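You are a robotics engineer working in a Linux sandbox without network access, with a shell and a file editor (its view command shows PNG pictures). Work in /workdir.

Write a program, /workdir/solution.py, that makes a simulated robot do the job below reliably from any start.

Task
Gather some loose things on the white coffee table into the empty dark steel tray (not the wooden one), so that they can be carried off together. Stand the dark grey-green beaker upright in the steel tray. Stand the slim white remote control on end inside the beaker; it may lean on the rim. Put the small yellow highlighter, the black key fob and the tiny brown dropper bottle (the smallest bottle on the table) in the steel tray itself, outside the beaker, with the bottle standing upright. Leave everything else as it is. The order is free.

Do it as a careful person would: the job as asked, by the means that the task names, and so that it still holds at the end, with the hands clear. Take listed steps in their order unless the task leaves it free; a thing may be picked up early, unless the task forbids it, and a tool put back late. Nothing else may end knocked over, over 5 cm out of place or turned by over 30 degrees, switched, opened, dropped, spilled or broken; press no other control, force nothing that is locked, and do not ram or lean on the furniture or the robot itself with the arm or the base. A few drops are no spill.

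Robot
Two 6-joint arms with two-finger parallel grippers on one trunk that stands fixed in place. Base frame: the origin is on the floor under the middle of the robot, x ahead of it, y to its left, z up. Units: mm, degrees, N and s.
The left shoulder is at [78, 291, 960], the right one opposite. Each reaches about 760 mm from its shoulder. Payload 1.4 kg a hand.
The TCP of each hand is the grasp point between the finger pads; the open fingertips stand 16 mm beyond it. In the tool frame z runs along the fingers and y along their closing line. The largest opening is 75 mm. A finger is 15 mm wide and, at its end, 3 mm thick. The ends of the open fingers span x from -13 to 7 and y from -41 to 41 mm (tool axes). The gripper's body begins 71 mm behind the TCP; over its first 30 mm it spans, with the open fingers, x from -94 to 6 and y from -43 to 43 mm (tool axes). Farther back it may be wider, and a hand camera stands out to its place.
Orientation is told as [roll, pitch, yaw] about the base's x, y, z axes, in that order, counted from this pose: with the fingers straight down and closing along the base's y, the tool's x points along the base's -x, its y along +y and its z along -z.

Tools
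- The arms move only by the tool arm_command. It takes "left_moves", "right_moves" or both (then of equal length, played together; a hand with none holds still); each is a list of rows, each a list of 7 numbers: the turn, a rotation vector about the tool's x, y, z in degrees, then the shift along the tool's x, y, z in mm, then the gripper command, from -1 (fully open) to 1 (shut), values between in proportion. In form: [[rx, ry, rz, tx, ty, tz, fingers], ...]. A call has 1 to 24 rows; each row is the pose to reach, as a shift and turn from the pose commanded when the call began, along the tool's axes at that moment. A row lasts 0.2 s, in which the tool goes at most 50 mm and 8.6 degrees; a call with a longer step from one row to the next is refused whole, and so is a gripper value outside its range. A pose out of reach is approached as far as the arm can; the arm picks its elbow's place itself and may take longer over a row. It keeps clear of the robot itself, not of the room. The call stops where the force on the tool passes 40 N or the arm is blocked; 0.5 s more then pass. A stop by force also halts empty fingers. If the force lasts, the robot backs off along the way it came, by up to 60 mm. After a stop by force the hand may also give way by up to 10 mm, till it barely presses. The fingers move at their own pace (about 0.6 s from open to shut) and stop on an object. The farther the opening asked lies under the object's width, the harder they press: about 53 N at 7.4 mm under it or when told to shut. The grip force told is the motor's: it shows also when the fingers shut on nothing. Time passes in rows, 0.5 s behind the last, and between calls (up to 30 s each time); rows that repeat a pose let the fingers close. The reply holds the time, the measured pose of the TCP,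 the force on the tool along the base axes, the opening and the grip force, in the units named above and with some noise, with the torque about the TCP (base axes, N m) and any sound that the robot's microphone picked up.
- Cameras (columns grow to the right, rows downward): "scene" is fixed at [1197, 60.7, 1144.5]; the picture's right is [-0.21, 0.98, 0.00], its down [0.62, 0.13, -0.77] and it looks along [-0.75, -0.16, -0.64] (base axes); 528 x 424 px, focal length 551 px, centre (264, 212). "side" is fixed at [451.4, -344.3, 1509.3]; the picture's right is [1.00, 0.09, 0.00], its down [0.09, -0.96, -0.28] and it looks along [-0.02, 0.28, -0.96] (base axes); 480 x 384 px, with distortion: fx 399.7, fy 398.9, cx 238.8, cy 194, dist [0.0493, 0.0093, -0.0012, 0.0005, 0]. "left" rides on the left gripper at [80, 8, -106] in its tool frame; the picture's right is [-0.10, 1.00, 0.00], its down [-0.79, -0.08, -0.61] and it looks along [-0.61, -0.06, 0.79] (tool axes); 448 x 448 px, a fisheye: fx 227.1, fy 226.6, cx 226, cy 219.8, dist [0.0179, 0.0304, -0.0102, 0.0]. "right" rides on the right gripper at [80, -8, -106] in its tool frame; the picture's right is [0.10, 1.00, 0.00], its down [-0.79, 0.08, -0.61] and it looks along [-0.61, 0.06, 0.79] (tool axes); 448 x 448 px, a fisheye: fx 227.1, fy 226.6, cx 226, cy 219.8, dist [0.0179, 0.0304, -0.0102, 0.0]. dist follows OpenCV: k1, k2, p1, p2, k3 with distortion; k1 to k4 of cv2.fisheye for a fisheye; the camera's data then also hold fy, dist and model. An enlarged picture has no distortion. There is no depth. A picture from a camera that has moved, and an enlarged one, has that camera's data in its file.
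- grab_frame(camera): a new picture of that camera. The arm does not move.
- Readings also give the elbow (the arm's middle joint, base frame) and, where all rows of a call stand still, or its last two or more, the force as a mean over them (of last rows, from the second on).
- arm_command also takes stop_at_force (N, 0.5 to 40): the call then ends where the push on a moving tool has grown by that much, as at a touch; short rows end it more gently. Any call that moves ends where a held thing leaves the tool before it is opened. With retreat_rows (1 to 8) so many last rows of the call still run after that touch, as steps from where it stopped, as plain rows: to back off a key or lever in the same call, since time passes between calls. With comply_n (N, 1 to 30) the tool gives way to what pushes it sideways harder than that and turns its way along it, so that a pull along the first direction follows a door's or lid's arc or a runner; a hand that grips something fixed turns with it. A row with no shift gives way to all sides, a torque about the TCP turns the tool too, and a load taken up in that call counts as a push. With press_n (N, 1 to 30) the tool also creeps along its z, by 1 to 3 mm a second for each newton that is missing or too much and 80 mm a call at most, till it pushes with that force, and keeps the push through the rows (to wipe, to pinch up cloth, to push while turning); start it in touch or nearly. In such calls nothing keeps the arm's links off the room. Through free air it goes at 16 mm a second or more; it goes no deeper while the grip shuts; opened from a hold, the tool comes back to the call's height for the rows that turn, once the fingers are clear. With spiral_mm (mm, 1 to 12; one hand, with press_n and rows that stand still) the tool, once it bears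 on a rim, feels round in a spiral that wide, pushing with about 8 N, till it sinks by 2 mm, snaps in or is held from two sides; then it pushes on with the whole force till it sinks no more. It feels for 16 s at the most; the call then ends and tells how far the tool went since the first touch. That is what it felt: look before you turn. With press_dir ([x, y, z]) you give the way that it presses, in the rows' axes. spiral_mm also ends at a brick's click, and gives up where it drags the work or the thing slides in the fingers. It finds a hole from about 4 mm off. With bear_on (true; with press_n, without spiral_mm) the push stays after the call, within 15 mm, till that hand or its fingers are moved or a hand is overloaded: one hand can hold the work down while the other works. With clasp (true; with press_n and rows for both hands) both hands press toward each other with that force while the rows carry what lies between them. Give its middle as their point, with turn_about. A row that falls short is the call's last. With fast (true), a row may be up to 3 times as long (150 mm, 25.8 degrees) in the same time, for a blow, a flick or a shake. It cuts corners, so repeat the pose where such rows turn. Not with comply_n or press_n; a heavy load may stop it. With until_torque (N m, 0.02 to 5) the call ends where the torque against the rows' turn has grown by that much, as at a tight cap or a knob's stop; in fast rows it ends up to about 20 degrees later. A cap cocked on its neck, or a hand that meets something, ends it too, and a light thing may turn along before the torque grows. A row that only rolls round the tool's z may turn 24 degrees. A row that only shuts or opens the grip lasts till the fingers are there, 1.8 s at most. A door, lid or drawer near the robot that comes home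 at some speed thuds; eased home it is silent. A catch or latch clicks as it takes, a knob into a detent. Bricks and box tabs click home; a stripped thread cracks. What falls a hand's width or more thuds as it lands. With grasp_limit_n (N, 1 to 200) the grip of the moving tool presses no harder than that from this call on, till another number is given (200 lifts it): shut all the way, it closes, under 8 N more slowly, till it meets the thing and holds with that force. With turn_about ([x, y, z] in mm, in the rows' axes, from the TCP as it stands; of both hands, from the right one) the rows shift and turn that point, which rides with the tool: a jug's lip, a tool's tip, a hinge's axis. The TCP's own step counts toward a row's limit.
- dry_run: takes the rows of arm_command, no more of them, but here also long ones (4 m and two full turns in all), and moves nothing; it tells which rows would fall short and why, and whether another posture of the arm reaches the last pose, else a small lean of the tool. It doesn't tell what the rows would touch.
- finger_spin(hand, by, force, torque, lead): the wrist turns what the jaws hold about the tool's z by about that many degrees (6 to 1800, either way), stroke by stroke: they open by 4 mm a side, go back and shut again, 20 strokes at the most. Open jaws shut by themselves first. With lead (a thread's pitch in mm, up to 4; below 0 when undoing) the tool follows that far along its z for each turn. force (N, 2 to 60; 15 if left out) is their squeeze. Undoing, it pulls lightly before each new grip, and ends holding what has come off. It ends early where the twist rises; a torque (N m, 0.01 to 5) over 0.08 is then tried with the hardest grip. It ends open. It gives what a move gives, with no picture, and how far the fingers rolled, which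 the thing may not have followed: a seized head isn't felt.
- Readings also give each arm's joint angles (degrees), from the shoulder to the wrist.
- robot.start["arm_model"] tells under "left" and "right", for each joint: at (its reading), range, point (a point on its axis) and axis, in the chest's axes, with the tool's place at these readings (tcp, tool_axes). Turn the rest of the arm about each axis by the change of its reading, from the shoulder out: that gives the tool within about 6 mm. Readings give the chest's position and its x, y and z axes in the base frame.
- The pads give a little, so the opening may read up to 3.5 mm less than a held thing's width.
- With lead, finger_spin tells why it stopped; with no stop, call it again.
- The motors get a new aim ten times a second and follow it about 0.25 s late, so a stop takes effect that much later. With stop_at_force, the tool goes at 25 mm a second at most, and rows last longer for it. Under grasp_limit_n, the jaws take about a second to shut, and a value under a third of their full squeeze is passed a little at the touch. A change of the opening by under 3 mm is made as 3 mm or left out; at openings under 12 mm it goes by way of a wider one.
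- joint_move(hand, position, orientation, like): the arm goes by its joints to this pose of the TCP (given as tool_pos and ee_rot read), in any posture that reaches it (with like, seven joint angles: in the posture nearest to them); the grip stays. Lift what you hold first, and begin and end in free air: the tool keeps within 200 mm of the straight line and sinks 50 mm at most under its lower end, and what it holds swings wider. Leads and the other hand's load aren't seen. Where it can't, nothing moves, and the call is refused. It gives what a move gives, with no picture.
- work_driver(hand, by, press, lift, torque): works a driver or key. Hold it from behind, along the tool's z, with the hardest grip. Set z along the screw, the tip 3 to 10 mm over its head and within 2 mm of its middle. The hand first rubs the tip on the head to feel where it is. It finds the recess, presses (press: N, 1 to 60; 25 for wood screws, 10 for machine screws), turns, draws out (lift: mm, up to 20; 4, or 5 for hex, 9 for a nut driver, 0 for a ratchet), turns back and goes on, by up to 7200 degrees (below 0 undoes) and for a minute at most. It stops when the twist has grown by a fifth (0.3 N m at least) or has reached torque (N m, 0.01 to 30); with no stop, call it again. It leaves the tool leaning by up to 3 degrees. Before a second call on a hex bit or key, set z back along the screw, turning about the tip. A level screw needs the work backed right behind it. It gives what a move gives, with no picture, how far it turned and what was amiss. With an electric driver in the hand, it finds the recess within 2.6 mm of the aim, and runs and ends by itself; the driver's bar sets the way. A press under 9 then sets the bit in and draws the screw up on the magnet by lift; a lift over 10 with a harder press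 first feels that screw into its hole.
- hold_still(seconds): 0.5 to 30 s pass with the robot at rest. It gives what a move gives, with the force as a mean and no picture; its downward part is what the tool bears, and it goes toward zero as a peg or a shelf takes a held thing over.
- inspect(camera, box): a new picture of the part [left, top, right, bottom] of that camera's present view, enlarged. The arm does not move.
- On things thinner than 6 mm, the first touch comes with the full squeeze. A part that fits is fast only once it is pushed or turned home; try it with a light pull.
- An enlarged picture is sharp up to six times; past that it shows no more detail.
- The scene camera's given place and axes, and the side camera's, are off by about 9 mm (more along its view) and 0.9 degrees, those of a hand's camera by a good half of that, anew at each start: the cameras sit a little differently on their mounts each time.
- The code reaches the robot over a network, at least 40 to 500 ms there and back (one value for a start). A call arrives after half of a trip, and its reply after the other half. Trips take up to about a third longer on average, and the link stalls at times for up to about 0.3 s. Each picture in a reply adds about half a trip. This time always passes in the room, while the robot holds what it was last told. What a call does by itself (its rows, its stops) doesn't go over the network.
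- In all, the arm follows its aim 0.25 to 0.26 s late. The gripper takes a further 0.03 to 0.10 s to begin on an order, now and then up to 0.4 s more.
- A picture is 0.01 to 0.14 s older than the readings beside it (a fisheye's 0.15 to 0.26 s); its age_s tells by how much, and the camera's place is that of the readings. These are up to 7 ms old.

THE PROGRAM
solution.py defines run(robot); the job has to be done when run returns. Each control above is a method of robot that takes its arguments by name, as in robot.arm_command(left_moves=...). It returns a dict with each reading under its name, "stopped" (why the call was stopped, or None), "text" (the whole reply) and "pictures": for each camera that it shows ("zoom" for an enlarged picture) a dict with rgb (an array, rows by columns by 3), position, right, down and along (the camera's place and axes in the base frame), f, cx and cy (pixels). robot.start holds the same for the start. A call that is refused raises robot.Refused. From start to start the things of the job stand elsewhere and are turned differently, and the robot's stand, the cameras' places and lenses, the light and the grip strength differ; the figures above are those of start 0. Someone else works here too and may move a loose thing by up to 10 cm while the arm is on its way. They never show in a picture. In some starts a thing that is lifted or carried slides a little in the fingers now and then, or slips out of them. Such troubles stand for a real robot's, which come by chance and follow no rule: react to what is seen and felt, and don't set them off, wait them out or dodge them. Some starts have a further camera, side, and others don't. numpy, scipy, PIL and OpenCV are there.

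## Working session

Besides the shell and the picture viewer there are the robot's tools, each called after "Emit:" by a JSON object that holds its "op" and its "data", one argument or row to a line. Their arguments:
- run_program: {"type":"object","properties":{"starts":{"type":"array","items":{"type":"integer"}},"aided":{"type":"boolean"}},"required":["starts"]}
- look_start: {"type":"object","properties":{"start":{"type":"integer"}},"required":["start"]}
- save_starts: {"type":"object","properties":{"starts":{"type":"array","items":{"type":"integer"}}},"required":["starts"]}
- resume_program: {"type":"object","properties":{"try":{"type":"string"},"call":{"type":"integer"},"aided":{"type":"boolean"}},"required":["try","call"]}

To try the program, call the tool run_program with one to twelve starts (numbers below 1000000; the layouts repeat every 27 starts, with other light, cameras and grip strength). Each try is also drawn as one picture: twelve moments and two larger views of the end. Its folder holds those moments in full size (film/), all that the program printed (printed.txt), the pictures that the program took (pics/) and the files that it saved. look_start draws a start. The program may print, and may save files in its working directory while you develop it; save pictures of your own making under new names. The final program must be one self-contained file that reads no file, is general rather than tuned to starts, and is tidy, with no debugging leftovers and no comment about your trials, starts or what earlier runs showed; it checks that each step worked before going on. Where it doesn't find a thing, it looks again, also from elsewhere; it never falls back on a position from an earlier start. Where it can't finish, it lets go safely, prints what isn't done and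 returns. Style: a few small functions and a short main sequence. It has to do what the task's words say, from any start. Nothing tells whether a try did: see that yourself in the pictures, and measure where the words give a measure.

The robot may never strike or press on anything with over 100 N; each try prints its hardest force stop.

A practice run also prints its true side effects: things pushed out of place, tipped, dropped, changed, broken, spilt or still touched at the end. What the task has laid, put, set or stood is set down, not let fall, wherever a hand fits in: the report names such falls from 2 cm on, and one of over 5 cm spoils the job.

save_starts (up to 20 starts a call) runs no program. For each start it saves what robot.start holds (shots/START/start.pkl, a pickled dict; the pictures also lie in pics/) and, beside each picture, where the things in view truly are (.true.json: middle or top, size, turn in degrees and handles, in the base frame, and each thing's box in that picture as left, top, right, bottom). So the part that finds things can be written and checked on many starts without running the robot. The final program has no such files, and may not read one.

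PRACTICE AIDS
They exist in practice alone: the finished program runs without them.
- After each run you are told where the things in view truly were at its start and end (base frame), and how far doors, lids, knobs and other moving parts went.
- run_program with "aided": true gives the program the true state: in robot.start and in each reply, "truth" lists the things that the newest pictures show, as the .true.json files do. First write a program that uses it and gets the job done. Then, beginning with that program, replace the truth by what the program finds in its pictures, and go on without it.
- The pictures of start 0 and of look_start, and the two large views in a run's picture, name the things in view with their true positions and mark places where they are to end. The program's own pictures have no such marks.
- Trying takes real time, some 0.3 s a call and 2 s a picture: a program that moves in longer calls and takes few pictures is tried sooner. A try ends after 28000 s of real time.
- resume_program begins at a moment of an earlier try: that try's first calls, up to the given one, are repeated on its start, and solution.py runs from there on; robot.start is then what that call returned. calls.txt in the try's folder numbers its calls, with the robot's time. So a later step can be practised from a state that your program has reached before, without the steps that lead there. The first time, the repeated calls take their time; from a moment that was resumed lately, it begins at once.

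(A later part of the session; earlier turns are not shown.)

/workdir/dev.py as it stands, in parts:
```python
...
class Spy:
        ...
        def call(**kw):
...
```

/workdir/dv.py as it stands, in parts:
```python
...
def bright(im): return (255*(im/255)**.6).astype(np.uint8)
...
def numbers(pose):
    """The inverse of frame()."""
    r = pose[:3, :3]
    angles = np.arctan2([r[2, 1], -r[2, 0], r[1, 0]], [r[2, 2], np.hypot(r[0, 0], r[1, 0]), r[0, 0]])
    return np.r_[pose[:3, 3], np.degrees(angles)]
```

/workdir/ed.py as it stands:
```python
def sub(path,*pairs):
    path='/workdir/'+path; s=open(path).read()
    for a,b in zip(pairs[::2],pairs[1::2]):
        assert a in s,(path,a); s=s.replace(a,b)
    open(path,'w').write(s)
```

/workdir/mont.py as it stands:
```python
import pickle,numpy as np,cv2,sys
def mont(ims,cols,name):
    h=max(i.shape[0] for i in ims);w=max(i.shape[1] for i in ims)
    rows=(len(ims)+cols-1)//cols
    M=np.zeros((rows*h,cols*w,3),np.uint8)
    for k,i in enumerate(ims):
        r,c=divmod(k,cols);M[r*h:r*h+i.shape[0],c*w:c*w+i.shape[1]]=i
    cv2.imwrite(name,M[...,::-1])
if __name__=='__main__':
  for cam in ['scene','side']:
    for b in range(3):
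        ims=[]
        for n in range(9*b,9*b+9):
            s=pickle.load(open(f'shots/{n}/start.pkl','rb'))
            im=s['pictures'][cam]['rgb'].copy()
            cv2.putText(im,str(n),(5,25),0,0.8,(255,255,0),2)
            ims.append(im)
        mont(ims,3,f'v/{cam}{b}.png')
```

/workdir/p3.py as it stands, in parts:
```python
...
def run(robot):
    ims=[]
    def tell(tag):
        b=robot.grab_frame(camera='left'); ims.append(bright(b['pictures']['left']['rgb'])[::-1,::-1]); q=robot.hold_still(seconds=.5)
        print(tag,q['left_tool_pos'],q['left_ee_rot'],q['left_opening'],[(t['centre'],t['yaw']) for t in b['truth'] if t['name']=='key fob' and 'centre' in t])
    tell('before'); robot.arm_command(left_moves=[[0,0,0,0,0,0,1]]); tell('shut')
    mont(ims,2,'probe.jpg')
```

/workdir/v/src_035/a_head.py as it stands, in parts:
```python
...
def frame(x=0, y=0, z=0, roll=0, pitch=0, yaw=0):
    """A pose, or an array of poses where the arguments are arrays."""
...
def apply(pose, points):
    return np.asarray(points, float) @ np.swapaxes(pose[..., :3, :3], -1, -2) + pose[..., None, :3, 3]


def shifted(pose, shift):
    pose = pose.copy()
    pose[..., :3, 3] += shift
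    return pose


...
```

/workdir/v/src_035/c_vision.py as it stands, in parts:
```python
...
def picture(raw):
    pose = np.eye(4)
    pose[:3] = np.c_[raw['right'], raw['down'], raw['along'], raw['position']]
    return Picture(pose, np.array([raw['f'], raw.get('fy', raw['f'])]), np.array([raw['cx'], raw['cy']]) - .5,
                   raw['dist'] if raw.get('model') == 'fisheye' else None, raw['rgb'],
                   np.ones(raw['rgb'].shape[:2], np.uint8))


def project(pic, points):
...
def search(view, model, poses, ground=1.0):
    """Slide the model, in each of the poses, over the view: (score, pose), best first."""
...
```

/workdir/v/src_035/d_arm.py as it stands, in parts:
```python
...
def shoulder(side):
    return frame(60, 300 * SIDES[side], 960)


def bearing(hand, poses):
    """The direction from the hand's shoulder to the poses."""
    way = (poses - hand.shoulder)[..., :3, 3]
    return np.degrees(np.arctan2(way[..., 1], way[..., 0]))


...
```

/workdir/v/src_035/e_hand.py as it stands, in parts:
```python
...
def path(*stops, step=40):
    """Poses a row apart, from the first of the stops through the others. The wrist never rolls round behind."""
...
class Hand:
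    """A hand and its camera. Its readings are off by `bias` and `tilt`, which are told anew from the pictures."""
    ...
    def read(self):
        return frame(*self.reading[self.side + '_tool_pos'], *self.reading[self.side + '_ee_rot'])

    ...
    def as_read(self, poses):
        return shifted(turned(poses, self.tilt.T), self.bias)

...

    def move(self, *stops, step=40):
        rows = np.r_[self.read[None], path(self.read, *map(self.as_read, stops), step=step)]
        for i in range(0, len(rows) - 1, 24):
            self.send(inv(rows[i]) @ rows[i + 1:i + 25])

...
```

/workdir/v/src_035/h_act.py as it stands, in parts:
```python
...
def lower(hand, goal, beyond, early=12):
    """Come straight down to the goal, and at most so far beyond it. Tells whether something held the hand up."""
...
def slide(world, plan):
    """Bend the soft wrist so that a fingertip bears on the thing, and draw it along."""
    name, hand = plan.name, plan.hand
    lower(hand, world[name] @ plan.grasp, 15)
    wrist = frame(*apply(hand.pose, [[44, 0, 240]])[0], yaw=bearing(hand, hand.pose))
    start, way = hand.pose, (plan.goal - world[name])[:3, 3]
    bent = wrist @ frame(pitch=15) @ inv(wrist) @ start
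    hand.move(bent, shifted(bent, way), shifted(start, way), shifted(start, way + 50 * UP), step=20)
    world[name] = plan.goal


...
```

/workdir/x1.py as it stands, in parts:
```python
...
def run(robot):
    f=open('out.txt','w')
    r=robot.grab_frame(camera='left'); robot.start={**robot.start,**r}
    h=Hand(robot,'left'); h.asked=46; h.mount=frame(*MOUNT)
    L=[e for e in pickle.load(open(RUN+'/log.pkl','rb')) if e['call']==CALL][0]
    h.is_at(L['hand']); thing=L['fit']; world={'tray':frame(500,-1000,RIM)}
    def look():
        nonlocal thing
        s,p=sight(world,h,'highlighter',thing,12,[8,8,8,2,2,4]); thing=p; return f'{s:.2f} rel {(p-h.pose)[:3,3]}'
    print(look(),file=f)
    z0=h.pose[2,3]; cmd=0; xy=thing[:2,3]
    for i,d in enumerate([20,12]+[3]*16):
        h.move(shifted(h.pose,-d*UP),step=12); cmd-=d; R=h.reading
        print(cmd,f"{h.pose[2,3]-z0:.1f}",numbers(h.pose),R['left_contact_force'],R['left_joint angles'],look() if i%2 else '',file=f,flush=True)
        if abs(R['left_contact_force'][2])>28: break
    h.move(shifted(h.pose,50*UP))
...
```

View /workdir/v/a.jpg

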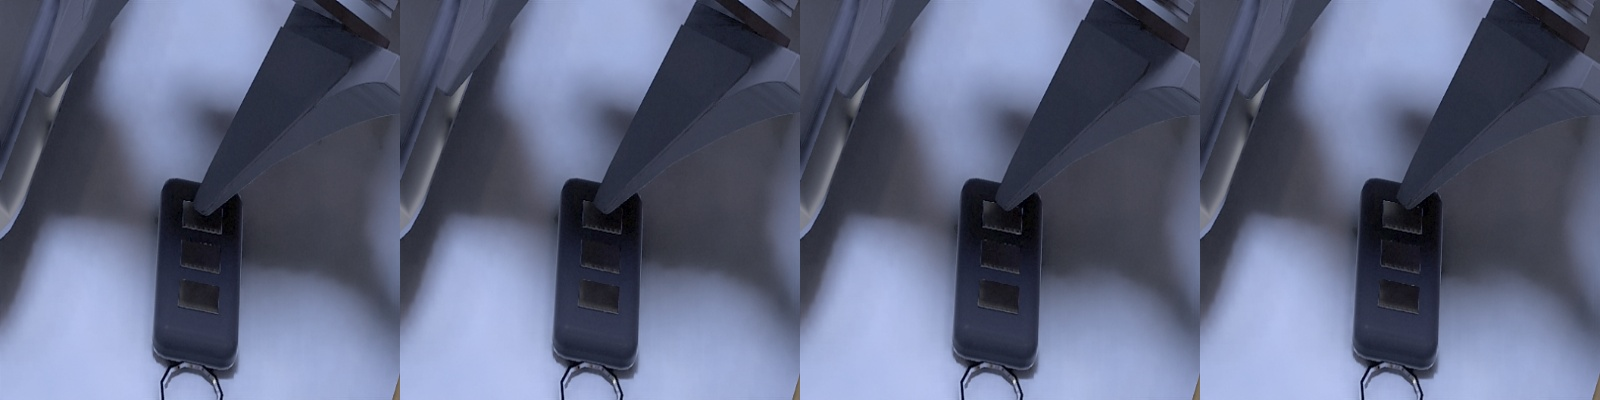

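```bash
cd /workdir && cat > t50.py <<'E'
from dv import *
import re
rows=[]
for f in sorted(glob.glob('runs/0*/out.txt')):
    n=int(f.split('/')[1][:3])
    if n<18: continue
    L=open(f).read().split('\n')
    for i,l in enumerate(L):
        m=re.search(r'PLAN (\w+) (\w+) nearer_places cost (\S+) from \[(.*?)\] to \[(.*?)\]',l)
        if not m: continue
        blk=[]
        for l2 in L[i+1:]:
            if 'PLAN' in l2: break
            blk.append(l2)
        low=[b for b in blk if ' lower [' in b]; conf=[b for b in blk if ' confirm ' in b]
        if not low: continue
        g=np.array(re.search(r'lower \[(.*?)\]',low[0]).group(1).split(),float); off=re.search(r'off \[(.*?)\] (\w+) slack (\S+)',low[0])
        P=frame(*g); side=m.group(1); down=-P[2,:3]
        sc=re.search(r'confirm \w+ (\S+) .*? d\[(.*?)\]',conf[0]) if conf else None
        loc=[b for b in blk if ' locate '+m.group(2)[:4] in b and float(re.search(r'locate \w+ (\S+)',b).group(1))>.45]
        slid=[b for b in blk if ' slid ' in b]
        print(f.split('/')[1][:3],f.split('start')[1].split('/')[0].rjust(4),side[0],m.group(2)[:4].ljust(4),'r%3.0f'%gap(P,shoulder(side)),g[:3],'down',np.round(down*100).astype(int),'off',off.group(1).ljust(15),off.group(2)[0],'s'+off.group(3).ljust(3),
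          'OK  ' if sc and float(sc.group(1))>.36 else 'FAIL',' '.join(sc.group(2).split()[:2]) if sc and float(sc.group(1))>.36 else (re.search(r'\[(\S+ \S+)',loc[0]).group(1) if loc else '?')+' goal '+(re.search(r'\[(\S+ \S+)',slid[0]).group(1) if slid else ''))
E
python t50.py
```

```text
018   12 l fob  r538 [594. 233. 460.] down [-72   0 -69] off 3.0 -0.2 -2.7   t s2   OK   -7.1 -4.5
018    6 l fob  r560 [620. 319. 483.] down [-39 -66 -64] off 1.3 -0.2 -0.0   t s2   FAIL 611 304 goal 
018    6 l fob  r514 [573. 274. 460.] down [-77   0 -64] off 2.4 -0.0 -1.9   t s3   FAIL 610 307 goal 
018    6 l fob  r514 [573. 276. 460.] down [-72   0 -69] off 2.3 1.1 -0.3    t s4   OK   -5.8 2.9
019   54 l fob  r558 [601. 164. 461.] down [-67   0 -74] off 3.7 -0.6 -5.5   t s5   OK   -10.1 1.2
019   64 l fob  r569 [600. 122. 469.] down [-63  23 -74] off 3.1 -1.7 -1.0   t s4   OK   -4.7 4.2
019   66 l fob  r567 [614. 180. 477.] down [-59 -49 -65] off 2.9 0.1 -3.8    t s5   OK   34.7 -18.5
021   67 l high r561 [618. 247. 466.] down [-68 -25 -69] off 1.4 -0.1 -1.8   t s6   OK   -5.7 -5.7
021   91 l fob  r556 [594. 146. 460.] down [-72   0 -69] off 0.6 -0.7 4.0    t s3   OK   -13.5 6.4
021   91 r high r510 [480. -10. 477.] down [-24 -44 -86] off 4.5 3.4 -0.9    t s12  OK   -17.1 -15.8
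021   91 r high r456 [450. -63. 475.] down [-42 -35 -83] off 5.9 2.8 10.5    t s20  OK   -53.3 -14.5
023  122 l fob  r549 [598. 191. 482.] down [-36 -62 -69] off 3.7 -1.4 -0.3   t s7   OK   -7.6 5.8
023  125 l fob  r565 [608. 163. 459.] down [-81   0 -59] off -12.6 3.8 7.7   t s2   OK   -3.9 15.5
023  125 r remo r465 [ 525. -300.  478.] down [-24  44 -86] off 7.3 0.1 -1.4    t s21  OK   -9.7 -1.1
023  130 l fob  r553 [602. 188. 478.] down [-62  52 -59] off -5.4 0.1 -5.7   t s2   FAIL 611 217 goal 433 228
023  130 l fob  r562 [614. 204. 483.] down [-41  70 -59] off -6.2 1.8 -5.2   t s2   OK   3.8 -10.9
023   91 l fob  r557 [596. 148. 460.] down [-72   0 -69] off 2.1 -0.6 5.0    t s2   OK   -14.2 9.2
024   56 l bott r550 [597. 182. 491.] down [-28  48 -83] off 2.6 -0.9 10.9   t s8   FAIL ? goal 412 256
024   56 l fob  r559 [618. 271. 460.] down [-77   0 -64] off -1.2 0.0 -1.9   t s1   OK   33.4 11.9
024   83 l fob  r570 [630. 277. 460.] down [-72   0 -69] off 1.4 -0.7 -5.4   t s3   OK   -11.5 -4.8
025  141 l fob  r574 [632. 350. 482.] down [-36 -62 -69] off 1.4 -0.2 -3.1   t s4   OK   -7.1 1.7
025  142 l fob  r533 [585. 206. 460.] down [-72   0 -69] off 4.8 -1.6 -5.7   t s6   OK   -12.1 1.4
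025  144 l fob  r578 [627. 188. 460.] down [-77   0 -64] off -9.4 2.4 1.2    t s2   OK   -16.5 3.3
025  146 l high r413 [439. 135. 473.] down [-24  44 -86] off 5.3 -2.6 -2.9   t s23  OK   -18.7 -3.8
025  158 l fob  r531 [582. 203. 461.] down [-56   0 -83] off 4.7 -1.2 -3.8   t s8   OK   -14.0 4.4
026  135 l fob  r555 [602. 180. 461.] down [-67   0 -74] off 3.4 -1.6 -5.9   t s6   OK   -9.7 1.3
026  150 l fob  r579 [633. 215. 460.] down [-77   0 -64] off -1.2 1.3 -1.5   t s1   OK   -3.1 -2.2
026  154 l fob  r539 [598. 270. 476.] down [-24  44 -86] off 4.9 -0.7 -0.4   t s9   OK   -29.2 -15.6
026  159 l high r521 [573. 208. 458.] down [-56   0 -83] off 3.7 -1.3 -2.8   t s10  FAIL 534 207 goal 459 233
026  159 l fob  r581 [638. 241. 477.] down [-59 -49 -65] off 2.0 -0.1 0.8    t s3   FAIL 620 201 goal 452 220
026  159 l fob  r548 [606. 254. 460.] down [-72   0 -69] off 2.1 -0.8 1.6    t s4   OK   -4.8 0.1
026  160 l fob  r522 [574. 209. 460.] down [-72   0 -69] off 3.3 0.1 -3.9    t s3   OK   -9.6 -0.1
026  161 l fob  r416 [459. 181. 461.] down [-50   0 -87] off 6.7 -3.2 0.3    t s21  OK   -13.3 2.9
026  161 l high r516 [568. 211. 458.] down [-50   0 -87] off 5.2 -0.9 -1.2   t s5   OK   -19.1 -7.2
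027   56 l fob  r563 [614. 202. 460.] down [-77   0 -64] off -6.2 -0.5 0.0   t s2   OK   0.4 4.1
027   56 r remo r318 [ 378. -289.  470.] down [-47  17 -87] off 2.3 0.6 -5.2    t s25  OK   -5.6 3.9
027   61 l fob  r568 [620. 206. 460.] down [-72   0 -69] off 4.2 -1.0 -3.4   t s5   OK   -8.5 -0.3
028  162 l fob  r585 [622. 137. 460.] down [-72   0 -69] off 2.8 -1.1 -7.1   t s5   OK   -6.3 1.4
028  172 l fob  r543 [575. 128. 460.] down [-72   0 -69] off 3.3 -0.6 1.1    t s4   OK   -9.2 6.1
028  174 l fob  r528 [582. 219. 461.] down [-67   0 -74] off 3.7 -1.0 -1.4   t s5   OK   -15.6 0.2
028  175 l high r530 [588. 260. 457.] down [-77   0 -64] off 1.9 0.4 -3.1    t s4   OK   -23.8 -1.7
028  178 l fob  r519 [565. 179. 461.] down [-56   0 -83] off 5.0 -1.2 -1.1   t s7   OK   -18.2 3.6
028  179 l fob  r556 [600. 169. 459.] down [-81   0 -59] off -15.1 5.3 3.1   t s2   OK   -2.3 12.3
028  179 r remo r417 [ 476. -334.  463.] down [-67   0 -74] off 4.5 0.2 -2.2    t s17  OK   1.2 2.3
028  183 l fob  r552 [600. 185. 468.] down [-53 -19 -83] off 4.3 -1.0 -0.1   t s9   OK   -29.5 6.8
028  185 l fob  r524 [575. 206. 461.] down [-56   0 -83] off 4.4 -1.2 -3.5   t s8   OK   -14.3 3.1
031  200 l high r418 [437. 119. 472.] down [-47  40 -79] off 0.5 -0.8 -9.6   t s19  FAIL 425 244 goal 446 190
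034  212 l fob  r526 [579. 213. 461.] down [-56   0 -83] off 4.1 -0.5 -3.1   t s8   OK   -16.6 7.2
034  216 l fob  r570 [615. 169. 460.] down [-72   0 -69] off 1.6 -0.4 -5.2   t s6   OK   -7.4 2.5
034  226 l fob  r565 [597. 124. 460.] down [-72   0 -69] off 3.5 -1.3 -2.2   t s5   OK   -6.8 6.1
034  227 l high r396 [424. 144. 472.] down [-47  40 -79] off 1.0 -0.7 -0.5   t s21  FAIL ? goal 433 210
034  228 l high r448 [494. 189. 458.] down [-56   0 -83] off 4.6 -0.6 -1.8   t s19  OK   -7.5 2.4
034  228 l fob  r558 [605. 179. 460.] down [-72   0 -69] off 3.3 -1.0 -2.4   t s5   OK   -7.5 -4.2
034  229 l high r547 [598. 199. 458.] down [-67   0 -74] off 3.8 -0.1 -2.2   t s5   OK   1.6 11.9
034  229 l high r370 [427. 257. 458.] down [-67   0 -74] off 2.8 -0.2 -3.7   t s16  OK   -2.5 8.3
034  232 l fob  r514 [558. 173. 461.] down [-56   0 -83] off 4.8 -0.6 1.4    t s7   OK   -30.3 12.4
034  232 l fob  r327 [366. 186. 461.] down [-56   0 -83] off 2.9 0.2 -0.9    t s20  OK   -1.6 6.9
034  233 l fob  r564 [606. 158. 459.] down [-81   0 -59] off -8.4 3.3 5.4    t s1   OK   4.9 10.8
034  237 l fob  r560 [606. 175. 468.] down [-47 -17 -87] off 3.7 -0.6 -2.5   t s4   OK   -16.9 5.6
035  254 l high r405 [434. 144. 474.] down [-54  47 -70] off 0.5 -0.1 -0.5   t s13  OK   -7.6 -0.0
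035  254 l high r342 [394. 225. 458.] down [-50   0 -87] off 4.1 -2.2 -3.1   t s21  OK   -8.8 -6.8
035  281 l high r407 [438. 148. 478.] down [-34  58 -74] off 2.5 -1.5 -1.3   t s18  OK   -9.5 -3.6
035  308 l high r400 [432. 153. 478.] down [-34  58 -74] off 1.9 -0.7 0.1    t s18  OK   -15.6 -2.6
035  335 l high r401 [434. 155. 478.] down [-34  58 -74] off 1.6 -2.1 -0.7   t s17  OK   -10.6 -3.2
040  245 l fob  r545 [605. 289. 460.] down [-72   0 -69] off 0.1 0.3 -6.9    t s1   FAIL 398 197 goal 453 261
040  246 l fob  r563 [621. 250. 483.] down [-39 -66 -64] off 2.1 -0.5 2.0    t s3   OK   0.8 -1.1
040  249 l fob  r543 [601. 349. 469.] down [-68 -25 -69] off 2.4 0.4 -3.0    t s4   OK   -5.4 -0.8
040  250 l fob  r552 [607. 224. 460.] down [-72   0 -69] off 4.5 -2.5 -4.9   t s6   OK   -2.9 -1.0
040  252 l fob  r566 [611. 169. 460.] down [-77   0 -64] off -0.1 0.1 -2.8   t s1   FAIL 513 144 goal 441 156
040  257 l fob  r556 [606. 195. 475.] down [-47 -40 -79] off 4.1 -0.8 -0.4   t s8   OK   -22.0 8.9
040  258 l fob  r572 [625. 213. 460.] down [-77   0 -64] off -0.9 0.2 -1.7   t s2   OK   6.5 -0.9
040  262 l fob  r540 [600. 288. 478.] down [-28 -48 -83] off 4.7 -0.3 -0.9   t s9   OK   -36.4 4.0
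040  263 l fob  r563 [608. 170. 469.] down [-75  28 -59] off -3.1 0.2 -1.7   t s1   FAIL 626 193 goal 426 184
040  263 l fob  r555 [599. 167. 461.] down [-67   0 -74] off 3.5 -1.1 -6.2   t s1   OK   -16.1 0.6
040  265 l fob  r553 [606. 215. 478.] down [-62  52 -59] off -1.8 0.2 -1.5   t s1   FAIL 617 244 goal 442 247
040  265 l fob  r568 [624. 231. 483.] down [-39  66 -64] off -5.2 0.6 -4.5   t s3   OK   12.7 -7.2
043  400 l fob  r569 [621. 202. 478.] down [-62  52 -59] off -3.0 -0.0 -2.1  t s1   FAIL 632 230 goal 457 243
043  400 l fob  r584 [638. 218. 483.] down [-41  70 -59] off -3.4 -0.2 -4.2  t s1   FAIL 713 221 goal 459 252
```

```bash
cd /workdir && cat > p4.py <<'E'
from dv import *
def run(robot):
    h=Hand.__new__(Hand); h.robot,h.side,h.reading=robot,'left',robot.hold_still(seconds=.5)
    h.bias,h.tilt,h.mount,h.asked=np.zeros(3),np.eye(3),np.eye(4),OPEN
    ims=[]; f=open('out.txt','w')
    def tell(tag):
        b=robot.grab_frame(camera='scene'); pic=picture(b['pictures']['scene'])
        fob=[(t['centre'],t['yaw']) for t in b['truth'] if t['name']=='key fob' and 'centre' in t]
        uv=project(pic,[630,232,440]); z=robot.inspect(camera='scene',box=[int(uv[0]-45),int(uv[1]-50),int(uv[0]+45),int(uv[1]+40)])
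        im=cv2.resize(bright(z['pictures']['zoom']['rgb']),(320,320)); cv2.putText(im,tag,(2,16),0,.6,(255,255,0),1); ims.append(im)
        tips=apply(h.pose,[[-7,38.5,-16],[-7,-38.5,-16]]); tip=tips[tips[:,2].argmin()]
        print(tag,numbers(h.pose),'tip',tip,'F',h.reading['left_contact_force'],fob,file=f,flush=True)
    tell('start')
    wrist=frame(*apply(h.pose,[[44,0,240]])[0],yaw=bearing(h,h.pose)); start=h.pose
    bent=wrist@frame(pitch=15)@inv(wrist)@start
    try:
        h.move(bent,step=20); tell('bent')
        for d in (10,20,40):
            h.move(shifted(bent,[-d,0,0]),step=20); tell(f'pull{d}')
    except Setback as e: print(e,file=f); tell('stopped')
    mont(ims,5,'probe.jpg')
E
```

```text
(no output)
```

Emit:
{"op": "resume_program", "data": {
  "try": "043_start400",
  "call": 230,
  "aided": true
}}

```text
start 400: the program ran to its end; ended at 305 s after 9 calls; force stops 0; side effects: key fob is still touched; picture: runs/045_start400/film.png
truly, at the start (base frame, mm): dark green beaker middle [615.0, -319.0, 479.0], turned 22.0 degrees; steel tray top [495.0, 18.0, 427.0], turned 90.0 degrees; remote control middle [378.0, -308.0, 433.0], turned -101.0 degrees; tea cup top [615.0, -319.0, 430.0], turned 22.0 degrees; small highlighter middle [410.0, 234.0, 431.0], turned -44.0 degrees; key fob middle [641.0, 231.0, 432.0], turned 14.0 degrees; dropper bottle middle [330.0, 190.0, 459.0], turned -90.0 degrees; lid middle [330.0, 190.0, 488.0], turned -90.0 degrees; tall red tea tin lid middle [417.0, 385.0, 667.0], turned -92.0 degrees; tall red tea tin middle [417.0, 385.0, 569.0], turned -92.0 degrees; round red tea caddy lid middle [586.0, 374.0, 634.0], turned -90.0 degrees; steel tray middle [495.0, 18.0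, 449.0], turned 90.0 degrees; orange tea tin lid middle [414.0, 479.0, 630.0], turned -92.0 degrees; round red tea caddy middle [586.0, 374.0, 548.0], turned -90.0 degrees; slim red tea caddy lid middle [539.0, 462.0, 614.0], turned -90.0 degrees; orange tea tin middle [414.0, 479.0, 548.0], turned -92.0 degrees
truly, at the end (base frame, mm): dark green beaker middle [615.0, -319.0, 479.0], turned 22.0 degrees; steel tray top [496.0, 18.0, 427.0], turned 90.0 degrees; remote control middle [378.0, -308.0, 433.0], turned -101.0 degrees; tea cup top [615.0, -319.0, 430.0], turned 22.0 degrees; small highlighter middle [369.0, 12.0, 435.0], turned 60.0 degrees; key fob middle [623.0, 233.0, 432.0], turned 14.0 degrees; dropper bottle middle [490.0, 66.0, 463.0], turned -52.0 degrees; round red tea caddy middle [586.0, 374.0, 548.0], turned -90.0 degrees; lid middle [490.0, 66.0, 492.0], turned -52.0 degrees; steel tray middle [496.0, 18.0, 449.0], turned 90.0 degrees; round red tea caddy lid middle [586.0, 374.0, 634.0], turned -90.0 degrees; navy box middle [777.0, 394.0, 480.0], turned -80.0 degrees; slim red tea caddy middle [539.0, 462.0, 537.0], turned -90.0 degrees; tall red tea tin middle [417.0, 385.0, 569.0], turned -92.0 degrees; wooden tea tray middle [613.0, 502.0, 447.0], turned -92.0 degrees; slim red tea caddy lid middle [539.0, 462.0, 614.0], turned -90.0 degrees
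```

```bash
cd /workdir && cat runs/045*/out.txt
```

```text
start [631.8 211.8 464.5 -45.3 -23.9  85.9] tip [616.8 222.1 426.4] F [2.0, -1.0, -0.6] [([641.0, 231.0, 432.0], 14.0)]
bent [626.7 213.4 461.7 -38.9 -24.   84. ] tip [607.8 223.9 425.4] F [5.3, -1.4, -2.2] [([638.0, 231.0, 432.0], 14.0)]
the left arm was stopped: stopped in row 4 (left hand): the arm was blocked (hand on something outside); the commanded pose is now the measured one
stopped [612.7 215.1 462.9 -37.9 -23.9  83.8] tip [593.2 225.6 426.9] F [3.6, -0.5, -0.1] [([623.0, 233.0, 432.0], 14.0)]
```

View /workdir/runs/045_start400/probe.jpg

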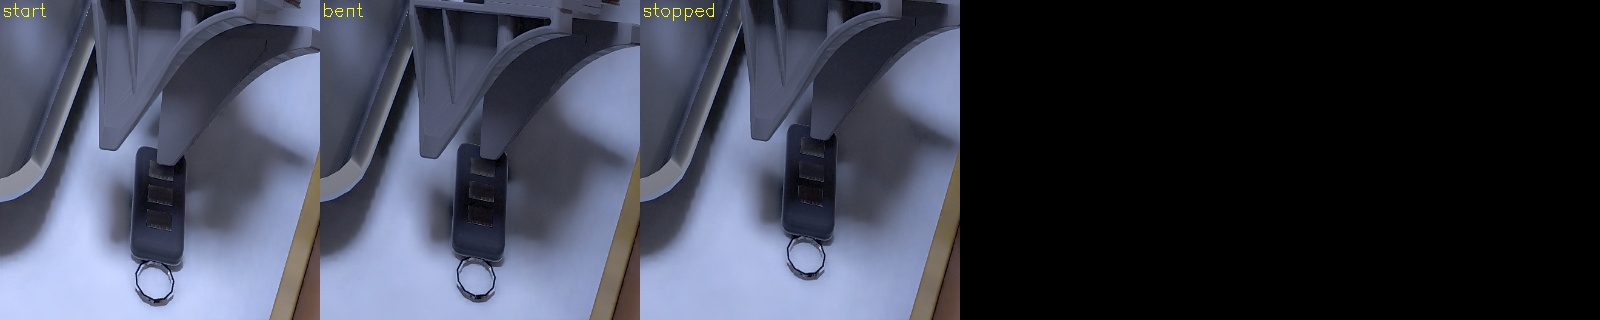

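```bash
cd /workdir && cat > p4.py <<'E'
from dv import *
def run(robot):
    h=Hand.__new__(Hand); h.robot,h.side,h.reading=robot,'left',robot.start
    h.bias,h.tilt,h.mount,h.asked=np.zeros(3),np.eye(3),np.eye(4),OPEN
    def tell(tag):
        b=robot.grab_frame(camera='left'); fob=[(t['centre'],t['yaw']) for t in b['truth'] if t['name']=='key fob' and 'centre' in t]
        tips=apply(h.pose,[[-7,38.5,-16],[-7,-38.5,-16]]); tip=tips[tips[:,2].argmin()]
        print(tag,'tip',tip,fob,[l for l in h.reading.get('text','').split('\n') if 'sound' in l.lower()])
    h.reading=robot.hold_still(seconds=.5)
    wrist=frame(*apply(h.pose,[[44,0,240]])[0],yaw=bearing(h,h.pose)); start=h.pose
    bent=wrist@frame(pitch=15)@inv(wrist)@start; way=np.array([-60,7,0])
    h.move(bent,shifted(bent,way),step=20); tell('slid')
E
```

```text
(no output)
```

Emit:
{"op": "resume_program", "data": {
  "try": "043_start400",
  "call": 230,
  "aided": true
}}

```text
start 400: the program ran to its end; ended at 302 s after 3 calls; force stops 0; side effects: none; picture: runs/046_start400/film.png
truly, at the start (base frame, mm): dark green beaker middle [615.0, -319.0, 479.0], turned 22.0 degrees; steel tray top [495.0, 18.0, 427.0], turned 90.0 degrees; remote control middle [378.0, -308.0, 433.0], turned -101.0 degrees; tea cup top [615.0, -319.0, 430.0], turned 22.0 degrees; small highlighter middle [410.0, 234.0, 431.0], turned -44.0 degrees; key fob middle [641.0, 231.0, 432.0], turned 14.0 degrees; dropper bottle middle [330.0, 190.0, 459.0], turned -90.0 degrees; lid middle [330.0, 190.0, 488.0], turned -90.0 degrees; tall red tea tin lid middle [417.0, 385.0, 667.0], turned -92.0 degrees; tall red tea tin middle [417.0, 385.0, 569.0], turned -92.0 degrees; round red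 tea caddy lid middle [586.0, 374.0, 634.0], turned -90.0 degrees; steel tray middle [495.0, 18.0, 449.0], turned 90.0 degrees; orange tea tin lid middle [414.0, 479.0, 630.0], turned -92.0 degrees; round red tea caddy middle [586.0, 374.0, 548.0], turned -90.0 degrees; slim red tea caddy lid middle [539.0, 462.0, 614.0], turned -90.0 degrees; orange tea tin middle [414.0, 479.0, 548.0], turned -92.0 degrees
truly, at the end (base frame, mm): dark green beaker middle [615.0, -319.0, 479.0], turned 22.0 degrees; steel tray top [496.0, 18.0, 427.0], turned 90.0 degrees; remote control middle [378.0, -308.0, 433.0], turned -101.0 degrees; tea cup top [615.0, -319.0, 430.0], turned 22.0 degrees; small highlighter middle [369.0, 12.0, 435.0], turned 60.0 degrees; key fob middle [631.0, 232.0, 432.0], turned 14.0 degrees; dropper bottle middle [490.0, 66.0, 463.0], turned -52.0 degrees; lid middle [490.0, 66.0, 492.0], turned -52.0 degrees; round red tea caddy middle [586.0, 374.0, 548.0], turned -90.0 degrees; steel tray middle [496.0, 18.0, 449.0], turned 90.0 degrees; tall red tea tin middle [417.0, 385.0, 569.0], turned -92.0 degrees; round red tea caddy lid middle [586.0, 374.0, 634.0], turned -90.0 degrees; slim red tea caddy middle [539.0, 462.0, 537.0], turned -90.0 degrees; slim red tea caddy lid middle [539.0, 462.0, 614.0], turned -90.0 degrees; wooden tea tray middle [613.0, 502.0, 447.0], turned -92.0 degrees; navy box middle [777.0, 394.0, 480.0], turned -80.0 degrees
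slid tip [534.1 234.7 414.4] [([631.0, 232.0, 432.0], 14.0)] []
```

```bash
cd /workdir && cat > p4.py <<'E'
from dv import *
def run(robot):
    for i in range(3):
        b=robot.grab_frame(camera='left'); fob=[(t['centre'],t['yaw']) for t in b['truth'] if t['name']=='key fob' and 'centre' in t]
        q=robot.hold_still(seconds=1); print(q['time_s'],q['left_tool_pos'],fob)
E
python - <<'E'
import pickle,glob
from dv import *
L=pickle.load(open('runs/043_start400/log.pkl','rb'))
for i in range(27,32): print(i,L[i]['kind'],L[i]['call'],[(t['centre'],t['yaw']) for t in L[i]['truth'] if t['name']=='key fob' and 'centre' in t])
E
ls runs/043_start400/pics | grep png | tail -60 | head -30 | tr '\n' ' '
```

```text
27 approach 211 [([641.0, 231.0, 432.0], 14.0)]
28 touch 230 [([641.0, 231.0, 432.0], 14.0)]
29 confirm 235 [([724.0, 224.0, 432.0], 12.0)]
30 tray 244 [([724.0, 224.0, 432.0], 12.0)]
31 locate 247 [([724.0, 224.0, 432.0], 12.0)]
089_scene.png 091_zoom.png 116_scene.png 121_zoom.png 129_zoom.png 148_scene.png 152_zoom.png 158_scene.png 160_zoom.png 180_scene.png 185_zoom.png 193_zoom.png 208_scene.png 210_zoom.png 212_scene.png 215_zoom.png 216_scene.png 218_scene.png 224_left.png 225_scene.png 227_zoom.png 229_zoom.png 231_zoom.png 238_zoom.png 256_scene.png 258_zoom.png 260_scene.png 263_zoom.png 264_scene.png 266_scene.png 
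```

Emit:
{"op": "resume_program", "data": {
  "try": "043_start400",
  "call": 231,
  "aided": true
}}

```text
start 400: the program ran to its end; ended at 306 s after 6 calls; force stops 0; side effects: key fob is still touched; picture: runs/047_start400/film.png
truly, at the start (base frame, mm): dark green beaker middle [615.0, -319.0, 479.0], turned 22.0 degrees; steel tray top [495.0, 18.0, 427.0], turned 90.0 degrees; remote control middle [378.0, -308.0, 433.0], turned -101.0 degrees; tea cup top [615.0, -319.0, 430.0], turned 22.0 degrees; small highlighter middle [410.0, 234.0, 431.0], turned -44.0 degrees; key fob middle [641.0, 231.0, 432.0], turned 14.0 degrees; dropper bottle middle [330.0, 190.0, 459.0], turned -90.0 degrees; lid middle [330.0, 190.0, 488.0], turned -90.0 degrees; tall red tea tin lid middle [417.0, 385.0, 667.0], turned -92.0 degrees; tall red tea tin middle [417.0, 385.0, 569.0], turned -92.0 degrees; round red tea caddy lid middle [586.0, 374.0, 634.0], turned -90.0 degrees; steel tray middle [495.0, 18.0, 449.0], turned 90.0 degrees; orange tea tin lid middle [414.0, 479.0, 630.0], turned -92.0 degrees; round red tea caddy middle [586.0, 374.0, 548.0], turned -90.0 degrees; slim red tea caddy lid middle [539.0, 462.0, 614.0], turned -90.0 degrees; orange tea tin middle [414.0, 479.0, 548.0], turned -92.0 degrees
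truly, at the end (base frame, mm): dark green beaker middle [615.0, -319.0, 479.0], turned 22.0 degrees; steel tray top [496.0, 18.0, 427.0], turned 90.0 degrees; remote control middle [378.0, -308.0, 433.0], turned -101.0 degrees; tea cup top [615.0, -319.0, 430.0], turned 22.0 degrees; small highlighter middle [369.0, 12.0, 435.0], turned 60.0 degrees; key fob middle [638.0, 231.0, 432.0], turned 14.0 degrees; dropper bottle middle [490.0, 66.0, 463.0], turned -52.0 degrees; round red tea caddy middle [586.0, 374.0, 548.0], turned -90.0 degrees; lid middle [490.0, 66.0, 492.0], turned -52.0 degrees; steel tray middle [496.0, 18.0, 449.0], turned 90.0 degrees; round red tea caddy lid middle [586.0, 374.0, 634.0], turned -90.0 degrees; navy box middle [777.0, 394.0, 480.0], turned -80.0 degrees; slim red tea caddy middle [539.0, 462.0, 537.0], turned -90.0 degrees; tall red tea tin middle [417.0, 385.0, 569.0], turned -92.0 degrees; honey jar middle [909.0, 264.0, 481.0], turned -90.0 degrees; wooden tea tray middle [613.0, 502.0, 447.0], turned -92.0 degrees
301.6 [629.1, 212.9, 461.6] [([638.0, 231.0, 432.0], 14.0)]
303.6 [629.0, 212.9, 461.6] [([638.0, 231.0, 432.0], 14.0)]
305.6 [629.0, 212.9, 461.6] [([638.0, 231.0, 432.0], 14.0)]
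```

```bash
cd /workdir && cat > p4.py <<'E'
from dv import *
def run(robot):
    print(repr(robot.start['stopped']), list(robot.start)); print(robot.start['text'][:900])
E
grep -h 'slid' runs/040*/out.txt runs/035*/out.txt | head -30
```

```text
   slid [453 261 432 0 -0 59] 0/-9 46/-6
   slid [438 250 432 0 -0 37] 1/-6 46/-4
   slid [450 294 432 0 -0 -1] 0/-4 45/-3
   slid [450 213 432 0 -0 -124] 1/-8 44/-2
   slid [441 156 432 0 -0 12] 0/-5 45/-4
   slid [448 203 432 0 -0 120] 1/-8 45/-4
   slid [452 180 432 0 -0 -87] 0/-9 46/-4
   slid [450 254 432 0 -0 132] 1/-4 44/-3
   slid [426 184 432 0 -0 -34] 0/-5 47/-4
   slid [428 154 432 0 -0 -33] 0/-6 45/-5
   slid [442 247 432 0 -0 -166] 0/-3 46/-4
   slid [443 246 432 0 -0 15] 1/-4 47/-4
   slid [423 195 431 0 -0 7] 0/-1 41/-1
   slid [413 220 431 0 -0 8] 0/2 43/-6
   slid [449 224 431 0 -0 7] 0/-1 42/-5
   slid [444 228 431 0 -0 6] 1/-3 42/-3
   slid [449 232 431 0 -0 7] 1/-2 41/-4
```

Emit:
{"op": "resume_program", "data": {
  "try": "043_start400",
  "call": 231,
  "aided": false
}}

```text
start 400: the program ran to its end; ended at 300 s after 0 calls; force stops 0; side effects: key fob is still touched; picture: runs/048_start400/film.png
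truly, at the start (base frame, mm): dark green beaker middle [615.0, -319.0, 479.0], turned 22.0 degrees; steel tray top [495.0, 18.0, 427.0], turned 90.0 degrees; remote control middle [378.0, -308.0, 433.0], turned -101.0 degrees; tea cup top [615.0, -319.0, 430.0], turned 22.0 degrees; small highlighter middle [410.0, 234.0, 431.0], turned -44.0 degrees; key fob middle [641.0, 231.0, 432.0], turned 14.0 degrees; dropper bottle middle [330.0, 190.0, 459.0], turned -90.0 degrees; lid middle [330.0, 190.0, 488.0], turned -90.0 degrees; tall red tea tin lid middle [417.0, 385.0, 667.0], turned -92.0 degrees; tall red tea tin middle [417.0, 385.0, 569.0], turned -92.0 degrees; round red tea caddy lid middle [586.0, 374.0, 634.0], turned -90.0 degrees; steel tray middle [495.0, 18.0, 449.0], turned 90.0 degrees; orange tea tin lid middle [414.0, 479.0, 630.0], turned -92.0 degrees; round red tea caddy middle [586.0, 374.0, 548.0], turned -90.0 degrees; slim red tea caddy lid middle [539.0, 462.0, 614.0], turned -90.0 degrees; orange tea tin middle [414.0, 479.0, 548.0], turned -92.0 degrees
truly, at the end (base frame, mm): dark green beaker middle [615.0, -319.0, 479.0], turned 22.0 degrees; steel tray top [496.0, 18.0, 427.0], turned 90.0 degrees; remote control middle [378.0, -308.0, 433.0], turned -101.0 degrees; tea cup top [615.0, -319.0, 430.0], turned 22.0 degrees; small highlighter middle [369.0, 12.0, 435.0], turned 60.0 degrees; key fob middle [638.0, 231.0, 432.0], turned 14.0 degrees; dropper bottle middle [490.0, 66.0, 463.0], turned -52.0 degrees; round red tea caddy middle [586.0, 374.0, 548.0], turned -90.0 degrees; lid middle [490.0, 66.0, 492.0], turned -52.0 degrees; steel tray middle [496.0, 18.0, 449.0], turned 90.0 degrees; round red tea caddy lid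 middle [586.0, 374.0, 634.0], turned -90.0 degrees; navy box middle [777.0, 394.0, 480.0], turned -80.0 degrees; slim red tea caddy middle [539.0, 462.0, 537.0], turned -90.0 degrees; tall red tea tin middle [417.0, 385.0, 569.0], turned -92.0 degrees; honey jar middle [909.0, 264.0, 481.0], turned -90.0 degrees; wooden tea tray middle [613.0, 502.0, 447.0], turned -92.0 degrees
None ['stopped', 'text', 'time_s', 'left_tool_pos', 'left_ee_rot', 'left_contact_force', 'left_ft_torque', 'left_opening', 'left_grip_force', 'left_joint angles', 'left_elbow', 'left hand out of reach, approached as far as the arm can', 'right_tool_pos', 'right_ee_rot', 'right_contact_force', 'right_ft_torque', 'right_opening', 'right_grip_force', 'right_joint angles', 'right_elbow', "left joints allow a turn about the tool's z of", 'chest position', 'chest axes', 'pictures', 'arm_model']
time_s: 299.5
left_tool_pos: [629.2, 212.9, 461.8]
left_ee_rot: [-40.1, -23.3, 84.4]
left_contact_force: [2.7, -0.3, 0.9]
left_ft_torque: [0.12, -0.04, -0.01]
left_opening: 74.8
left_grip_force: 0.0
left_joint angles: [10.6, 116.3, 0.0, 36.8, -14.3, 110.9, 78.5]
left_elbow: [312.0, 253.0, 843.2]
left hand out of reach, approached as far as the arm can: row 4 (row 4: joint 2 at its end (1 is at the shoulder); short by 8.0 mm and 2.0 degrees)
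right_tool_pos: [369.3, -306.3, 822.3]
right_ee_rot: [1.5, -2.0, 2.1]
right_contact_force: [0.4, 0.0, 0.0]
right_ft_torque: [0.01, 0.03, 0.01]
right_opening: 75.0
right_grip_force: 0.0
right_joint angles: [-1.5, 25.2, 0.0, 110.9, 42.0, 88.4, -3.6]
right_elbow: [192.1, -303.0, 1199.1]
left joints allow a turn about the tool's z of: [0.0, -30.0]
chest position: [-0.2, 0.1, 959.9]
chest axes: [[1.0, 0.0, 0.0001], [0.0, 1.0, 0.0], [-0.0001, 0.0, 1.0]]
```

```bash
cd /workdir; cat > p4.py <<'E'
from dv import *
def run(robot):
    h=Hand.__new__(Hand); h.robot,h.side,h.reading=robot,'left',robot.start
    h.bias,h.tilt,h.mount,h.asked=np.zeros(3),np.eye(3),np.eye(4),OPEN
    def tell(tag):
        b=robot.grab_frame(camera='left'); fob=[(t['centre'],t['yaw']) for t in b['truth'] if t['name']=='key fob' and 'centre' in t]
        tips=apply(h.pose,[[-7,38.5,-16],[-7,-38.5,-16]]); tip=tips[tips[:,2].argmin()]
        print(tag,numbers(h.pose),'tip',tip,fob)
    tell('start')
    for i in range(7):
        h.move(shifted(h.pose,10*UP)); tell(f'up{i}')
E
```

```text
(no output)
```

Emit:
{"op": "resume_program", "data": {
  "try": "043_start400",
  "call": 231,
  "aided": true
}}

```text
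start 400: the program ran to its end; ended at 309 s after 15 calls; force stops 0; side effects: none; picture: runs/049_start400/film.png
truly, at the start (base frame, mm): dark green beaker middle [615.0, -319.0, 479.0], turned 22.0 degrees; steel tray top [495.0, 18.0, 427.0], turned 90.0 degrees; remote control middle [378.0, -308.0, 433.0], turned -101.0 degrees; tea cup top [615.0, -319.0, 430.0], turned 22.0 degrees; small highlighter middle [410.0, 234.0, 431.0], turned -44.0 degrees; key fob middle [641.0, 231.0, 432.0], turned 14.0 degrees; dropper bottle middle [330.0, 190.0, 459.0], turned -90.0 degrees; lid middle [330.0, 190.0, 488.0], turned -90.0 degrees; tall red tea tin lid middle [417.0, 385.0, 667.0], turned -92.0 degrees; tall red tea tin middle [417.0, 385.0, 569.0], turned -92.0 degrees; round red tea caddy lid middle [586.0, 374.0, 634.0], turned -90.0 degrees; steel tray middle [495.0, 18.0, 449.0], turned 90.0 degrees; orange tea tin lid middle [414.0, 479.0, 630.0], turned -92.0 degrees; round red tea caddy middle [586.0, 374.0, 548.0], turned -90.0 degrees; slim red tea caddy lid middle [539.0, 462.0, 614.0], turned -90.0 degrees; orange tea tin middle [414.0, 479.0, 548.0], turned -92.0 degrees
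truly, at the end (base frame, mm): dark green beaker middle [615.0, -319.0, 479.0], turned 22.0 degrees; steel tray top [496.0, 18.0, 427.0], turned 90.0 degrees; remote control middle [378.0, -308.0, 433.0], turned -101.0 degrees; tea cup top [615.0, -319.0, 430.0], turned 22.0 degrees; small highlighter middle [369.0, 12.0, 435.0], turned 60.0 degrees; key fob middle [635.0, 231.0, 432.0], turned 14.0 degrees; dropper bottle middle [490.0, 66.0, 463.0], turned -52.0 degrees; round red tea caddy middle [586.0, 374.0, 548.0], turned -90.0 degrees; lid middle [490.0, 66.0, 492.0], turned -52.0 degrees; round red tea caddy lid middle [586.0, 374.0, 634.0], turned -90.0 degrees; steel tray middle [496.0, 18.0, 449.0], turned 90.0 degrees; tall red tea tin middle [417.0, 385.0, 569.0], turned -92.0 degrees; slim red tea caddy middle [539.0, 462.0, 537.0], turned -90.0 degrees; navy box middle [777.0, 394.0, 480.0], turned -80.0 degrees; slim red tea caddy lid middle [539.0, 462.0, 614.0], turned -90.0 degrees; tall red tea tin lid middle [417.0, 385.0, 667.0], turned -92.0 degrees
start [629.2 212.9 461.8 -40.1 -23.3  84.4] tip [611.  222.9 425. ] [([638.0, 231.0, 432.0], 14.0)]
up0 [620.9 213.1 462.5 -38.3 -23.1  83.5] tip [601.6 223.2 426.3] [([635.0, 231.0, 432.0], 14.0)]
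up1 [597.1 217.1 452.  -32.6 -23.1  81.1] tip [574.7 227.7 417.8] [([635.0, 231.0, 432.0], 14.0)]
up2 [584.6 217.9 450.6 -30.  -23.2  79.8] tip [560.8 228.9 417.4] [([635.0, 231.0, 432.0], 14.0)]
up3 [585.3 218.5 461.9 -30.  -23.2  79.9] tip [561.5 229.4 428.7] [([635.0, 231.0, 432.0], 14.0)]
up4 [584.7 218.9 471.  -29.9 -23.2  79.8] tip [560.9 229.9 437.9] [([635.0, 231.0, 432.0], 14.0)]
up5 [584.3 218.5 481.2 -29.9 -23.2  79.8] tip [560.5 229.5 448.1] [([635.0, 231.0, 432.0], 14.0)]
up6 [585.1 218.9 490.5 -29.8 -23.2  79.8] tip [561.2 229.9 457.4] [([635.0, 231.0, 432.0], 14.0)]
```

```bash
cd /workdir && cat > p4.py <<'E'
from dv import *
def run(robot):
    print([l for l in robot.start['text'].split('\n') if not l.startswith(('right','chest'))][:14])
    for i in range(3):
        b=robot.grab_frame(camera='left'); fob=[(t['centre'],t['yaw']) for t in b['truth'] if t['name']=='key fob' and 'centre' in t]
        q=robot.hold_still(seconds=.5); print(q['time_s'],q['left_tool_pos'],fob)
E
```

```text
(no output)
```

Emit:
{"op": "resume_program", "data": {
  "try": "043_start400",
  "call": 233,
  "aided": true
}}

```text
start 400: the program ran to its end; ended at 306 s after 6 calls; force stops 0; side effects: none; picture: runs/050_start400/film.png
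truly, at the start (base frame, mm): dark green beaker middle [615.0, -319.0, 479.0], turned 22.0 degrees; steel tray top [495.0, 18.0, 427.0], turned 90.0 degrees; remote control middle [378.0, -308.0, 433.0], turned -101.0 degrees; tea cup top [615.0, -319.0, 430.0], turned 22.0 degrees; small highlighter middle [410.0, 234.0, 431.0], turned -44.0 degrees; key fob middle [641.0, 231.0, 432.0], turned 14.0 degrees; dropper bottle middle [330.0, 190.0, 459.0], turned -90.0 degrees; lid middle [330.0, 190.0, 488.0], turned -90.0 degrees; tall red tea tin lid middle [417.0, 385.0, 667.0], turned -92.0 degrees; tall red tea tin middle [417.0, 385.0, 569.0], turned -92.0 degrees; round red tea caddy lid middle [586.0, 374.0, 634.0], turned -90.0 degrees; steel tray middle [495.0, 18.0, 449.0], turned 90.0 degrees; orange tea tin lid middle [414.0, 479.0, 630.0], turned -92.0 degrees; round red tea caddy middle [586.0, 374.0, 548.0], turned -90.0 degrees; slim red tea caddy lid middle [539.0, 462.0, 614.0], turned -90.0 degrees; orange tea tin middle [414.0, 479.0, 548.0], turned -92.0 degrees
truly, at the end (base frame, mm): dark green beaker middle [615.0, -319.0, 479.0], turned 22.0 degrees; steel tray top [496.0, 18.0, 427.0], turned 90.0 degrees; remote control middle [378.0, -308.0, 433.0], turned -101.0 degrees; tea cup top [615.0, -319.0, 430.0], turned 22.0 degrees; small highlighter middle [369.0, 12.0, 435.0], turned 60.0 degrees; key fob middle [724.0, 224.0, 432.0], turned 12.0 degrees; dropper bottle middle [490.0, 66.0, 463.0], turned -52.0 degrees; round red tea caddy middle [586.0, 374.0, 548.0], turned -90.0 degrees; lid middle [490.0, 66.0, 492.0], turned -52.0 degrees; round red tea caddy lid middle [586.0, 374.0, 634.0], turned -90.0 degrees; steel tray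 middle [496.0, 18.0, 449.0], turned 90.0 degrees; tall red tea tin middle [417.0, 385.0, 569.0], turned -92.0 degrees; slim red tea caddy middle [539.0, 462.0, 537.0], turned -90.0 degrees; navy box middle [777.0, 394.0, 480.0], turned -80.0 degrees; slim red tea caddy lid middle [539.0, 462.0, 614.0], turned -90.0 degrees; wooden tea tray middle [613.0, 502.0, 447.0], turned -92.0 degrees
['time_s: 301.0', 'left_tool_pos: [592.2, 218.1, 488.8]', 'left_ee_rot: [-30.7, -23.3, 80.3]', 'left_contact_force: [3.8, -0.7, -6.7]', 'left_ft_torque: [0.01, -0.08, 0.06]', 'left_opening: 75.0', 'left_grip_force: 0.0', 'left_joint angles: [10.6, 100.1, 0.0, 61.5, -14.2, 110.4, 78.5]', 'left_elbow: [335.0, 248.0, 914.2]', "left joints allow a turn about the tool's z of: [200.0, -30.0]"]
302.5 [590.4, 217.5, 488.4] [([724.0, 224.0, 432.0], 12.0)]
304.0 [590.6, 217.4, 488.5] [([724.0, 224.0, 432.0], 12.0)]
305.4 [590.8, 217.4, 488.6] [([724.0, 224.0, 432.0], 12.0)]
```

```bash
cd /workdir && cp -r src v/src_042 && python - <<'E'
from ed import sub
sub('src/e_hand.py','''    def move(self, *stops, step=40):
        rows = np.r_[self.read[None], path(self.read, *map(self.as_read, stops), step=step)]
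''','''    def move(self, *stops, step=40, start=None):
        """Go through the stops, from where the hand is or from the `start` that something holds it back from."""
        start = self.read if start is None else self.as_read(start)
        rows = np.r_[start[None], path(start, *map(self.as_read, stops), step=step)]
''')
sub('src/h_act.py','''    """Bend the soft wrist so that a fingertip bears on the thing, and draw it along."""
''','''    """Bend the soft wrist so that a fingertip bears on the thing, draw it along, ease off and rise.

    Each leg is a call of its own, because a row that falls short at the arm's full reach ends its call.
    """
''','''    hand.move(bent, shifted(bent, way), shifted(start, way), shifted(start, way + 50 * UP), step=20)
''','''    stops = [start, bent, shifted(bent, way), shifted(start, way), shifted(start, way + 50 * UP)]
    for last, stop in zip(stops, stops[1:]):
        hand.move(stop, step=20, start=last)
''')
E
cat > p4.py <<'E'
from dv import *
def run(robot):
    h=Hand.__new__(Hand); h.robot,h.side,h.reading=robot,'left',robot.hold_still(seconds=.5)
    h.bias,h.tilt,h.mount,h.asked=np.zeros(3),np.eye(3),np.eye(4),OPEN
    def tell(tag):
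        b=robot.grab_frame(camera='scene'); fob=[(t['centre'],t['yaw']) for t in b['truth'] if t['name']=='key fob' and 'centre' in t]
        tips=apply(h.pose,[[-7,38.5,-16],[-7,-38.5,-16]]); tip=tips[tips[:,2].argmin()]
        print(tag,'tip',tip,h.reading['left_contact_force'],fob,[v for k,v in h.reading.items() if 'out of reach' in k])
    tell('start')
    wrist=frame(*apply(h.pose,[[44,0,240]])[0],yaw=bearing(h,h.pose)); start=h.pose
    bent=wrist@frame(pitch=15)@inv(wrist)@start; way=np.array([-170,12,0])
    stops = [start, bent, shifted(bent, way), shifted(start, way), shifted(start, way + 50 * UP)]
    for last, stop in zip(stops, stops[1:]):
        h.move(stop, step=20, start=last); tell('leg')
E
```

```text
(no output)
```

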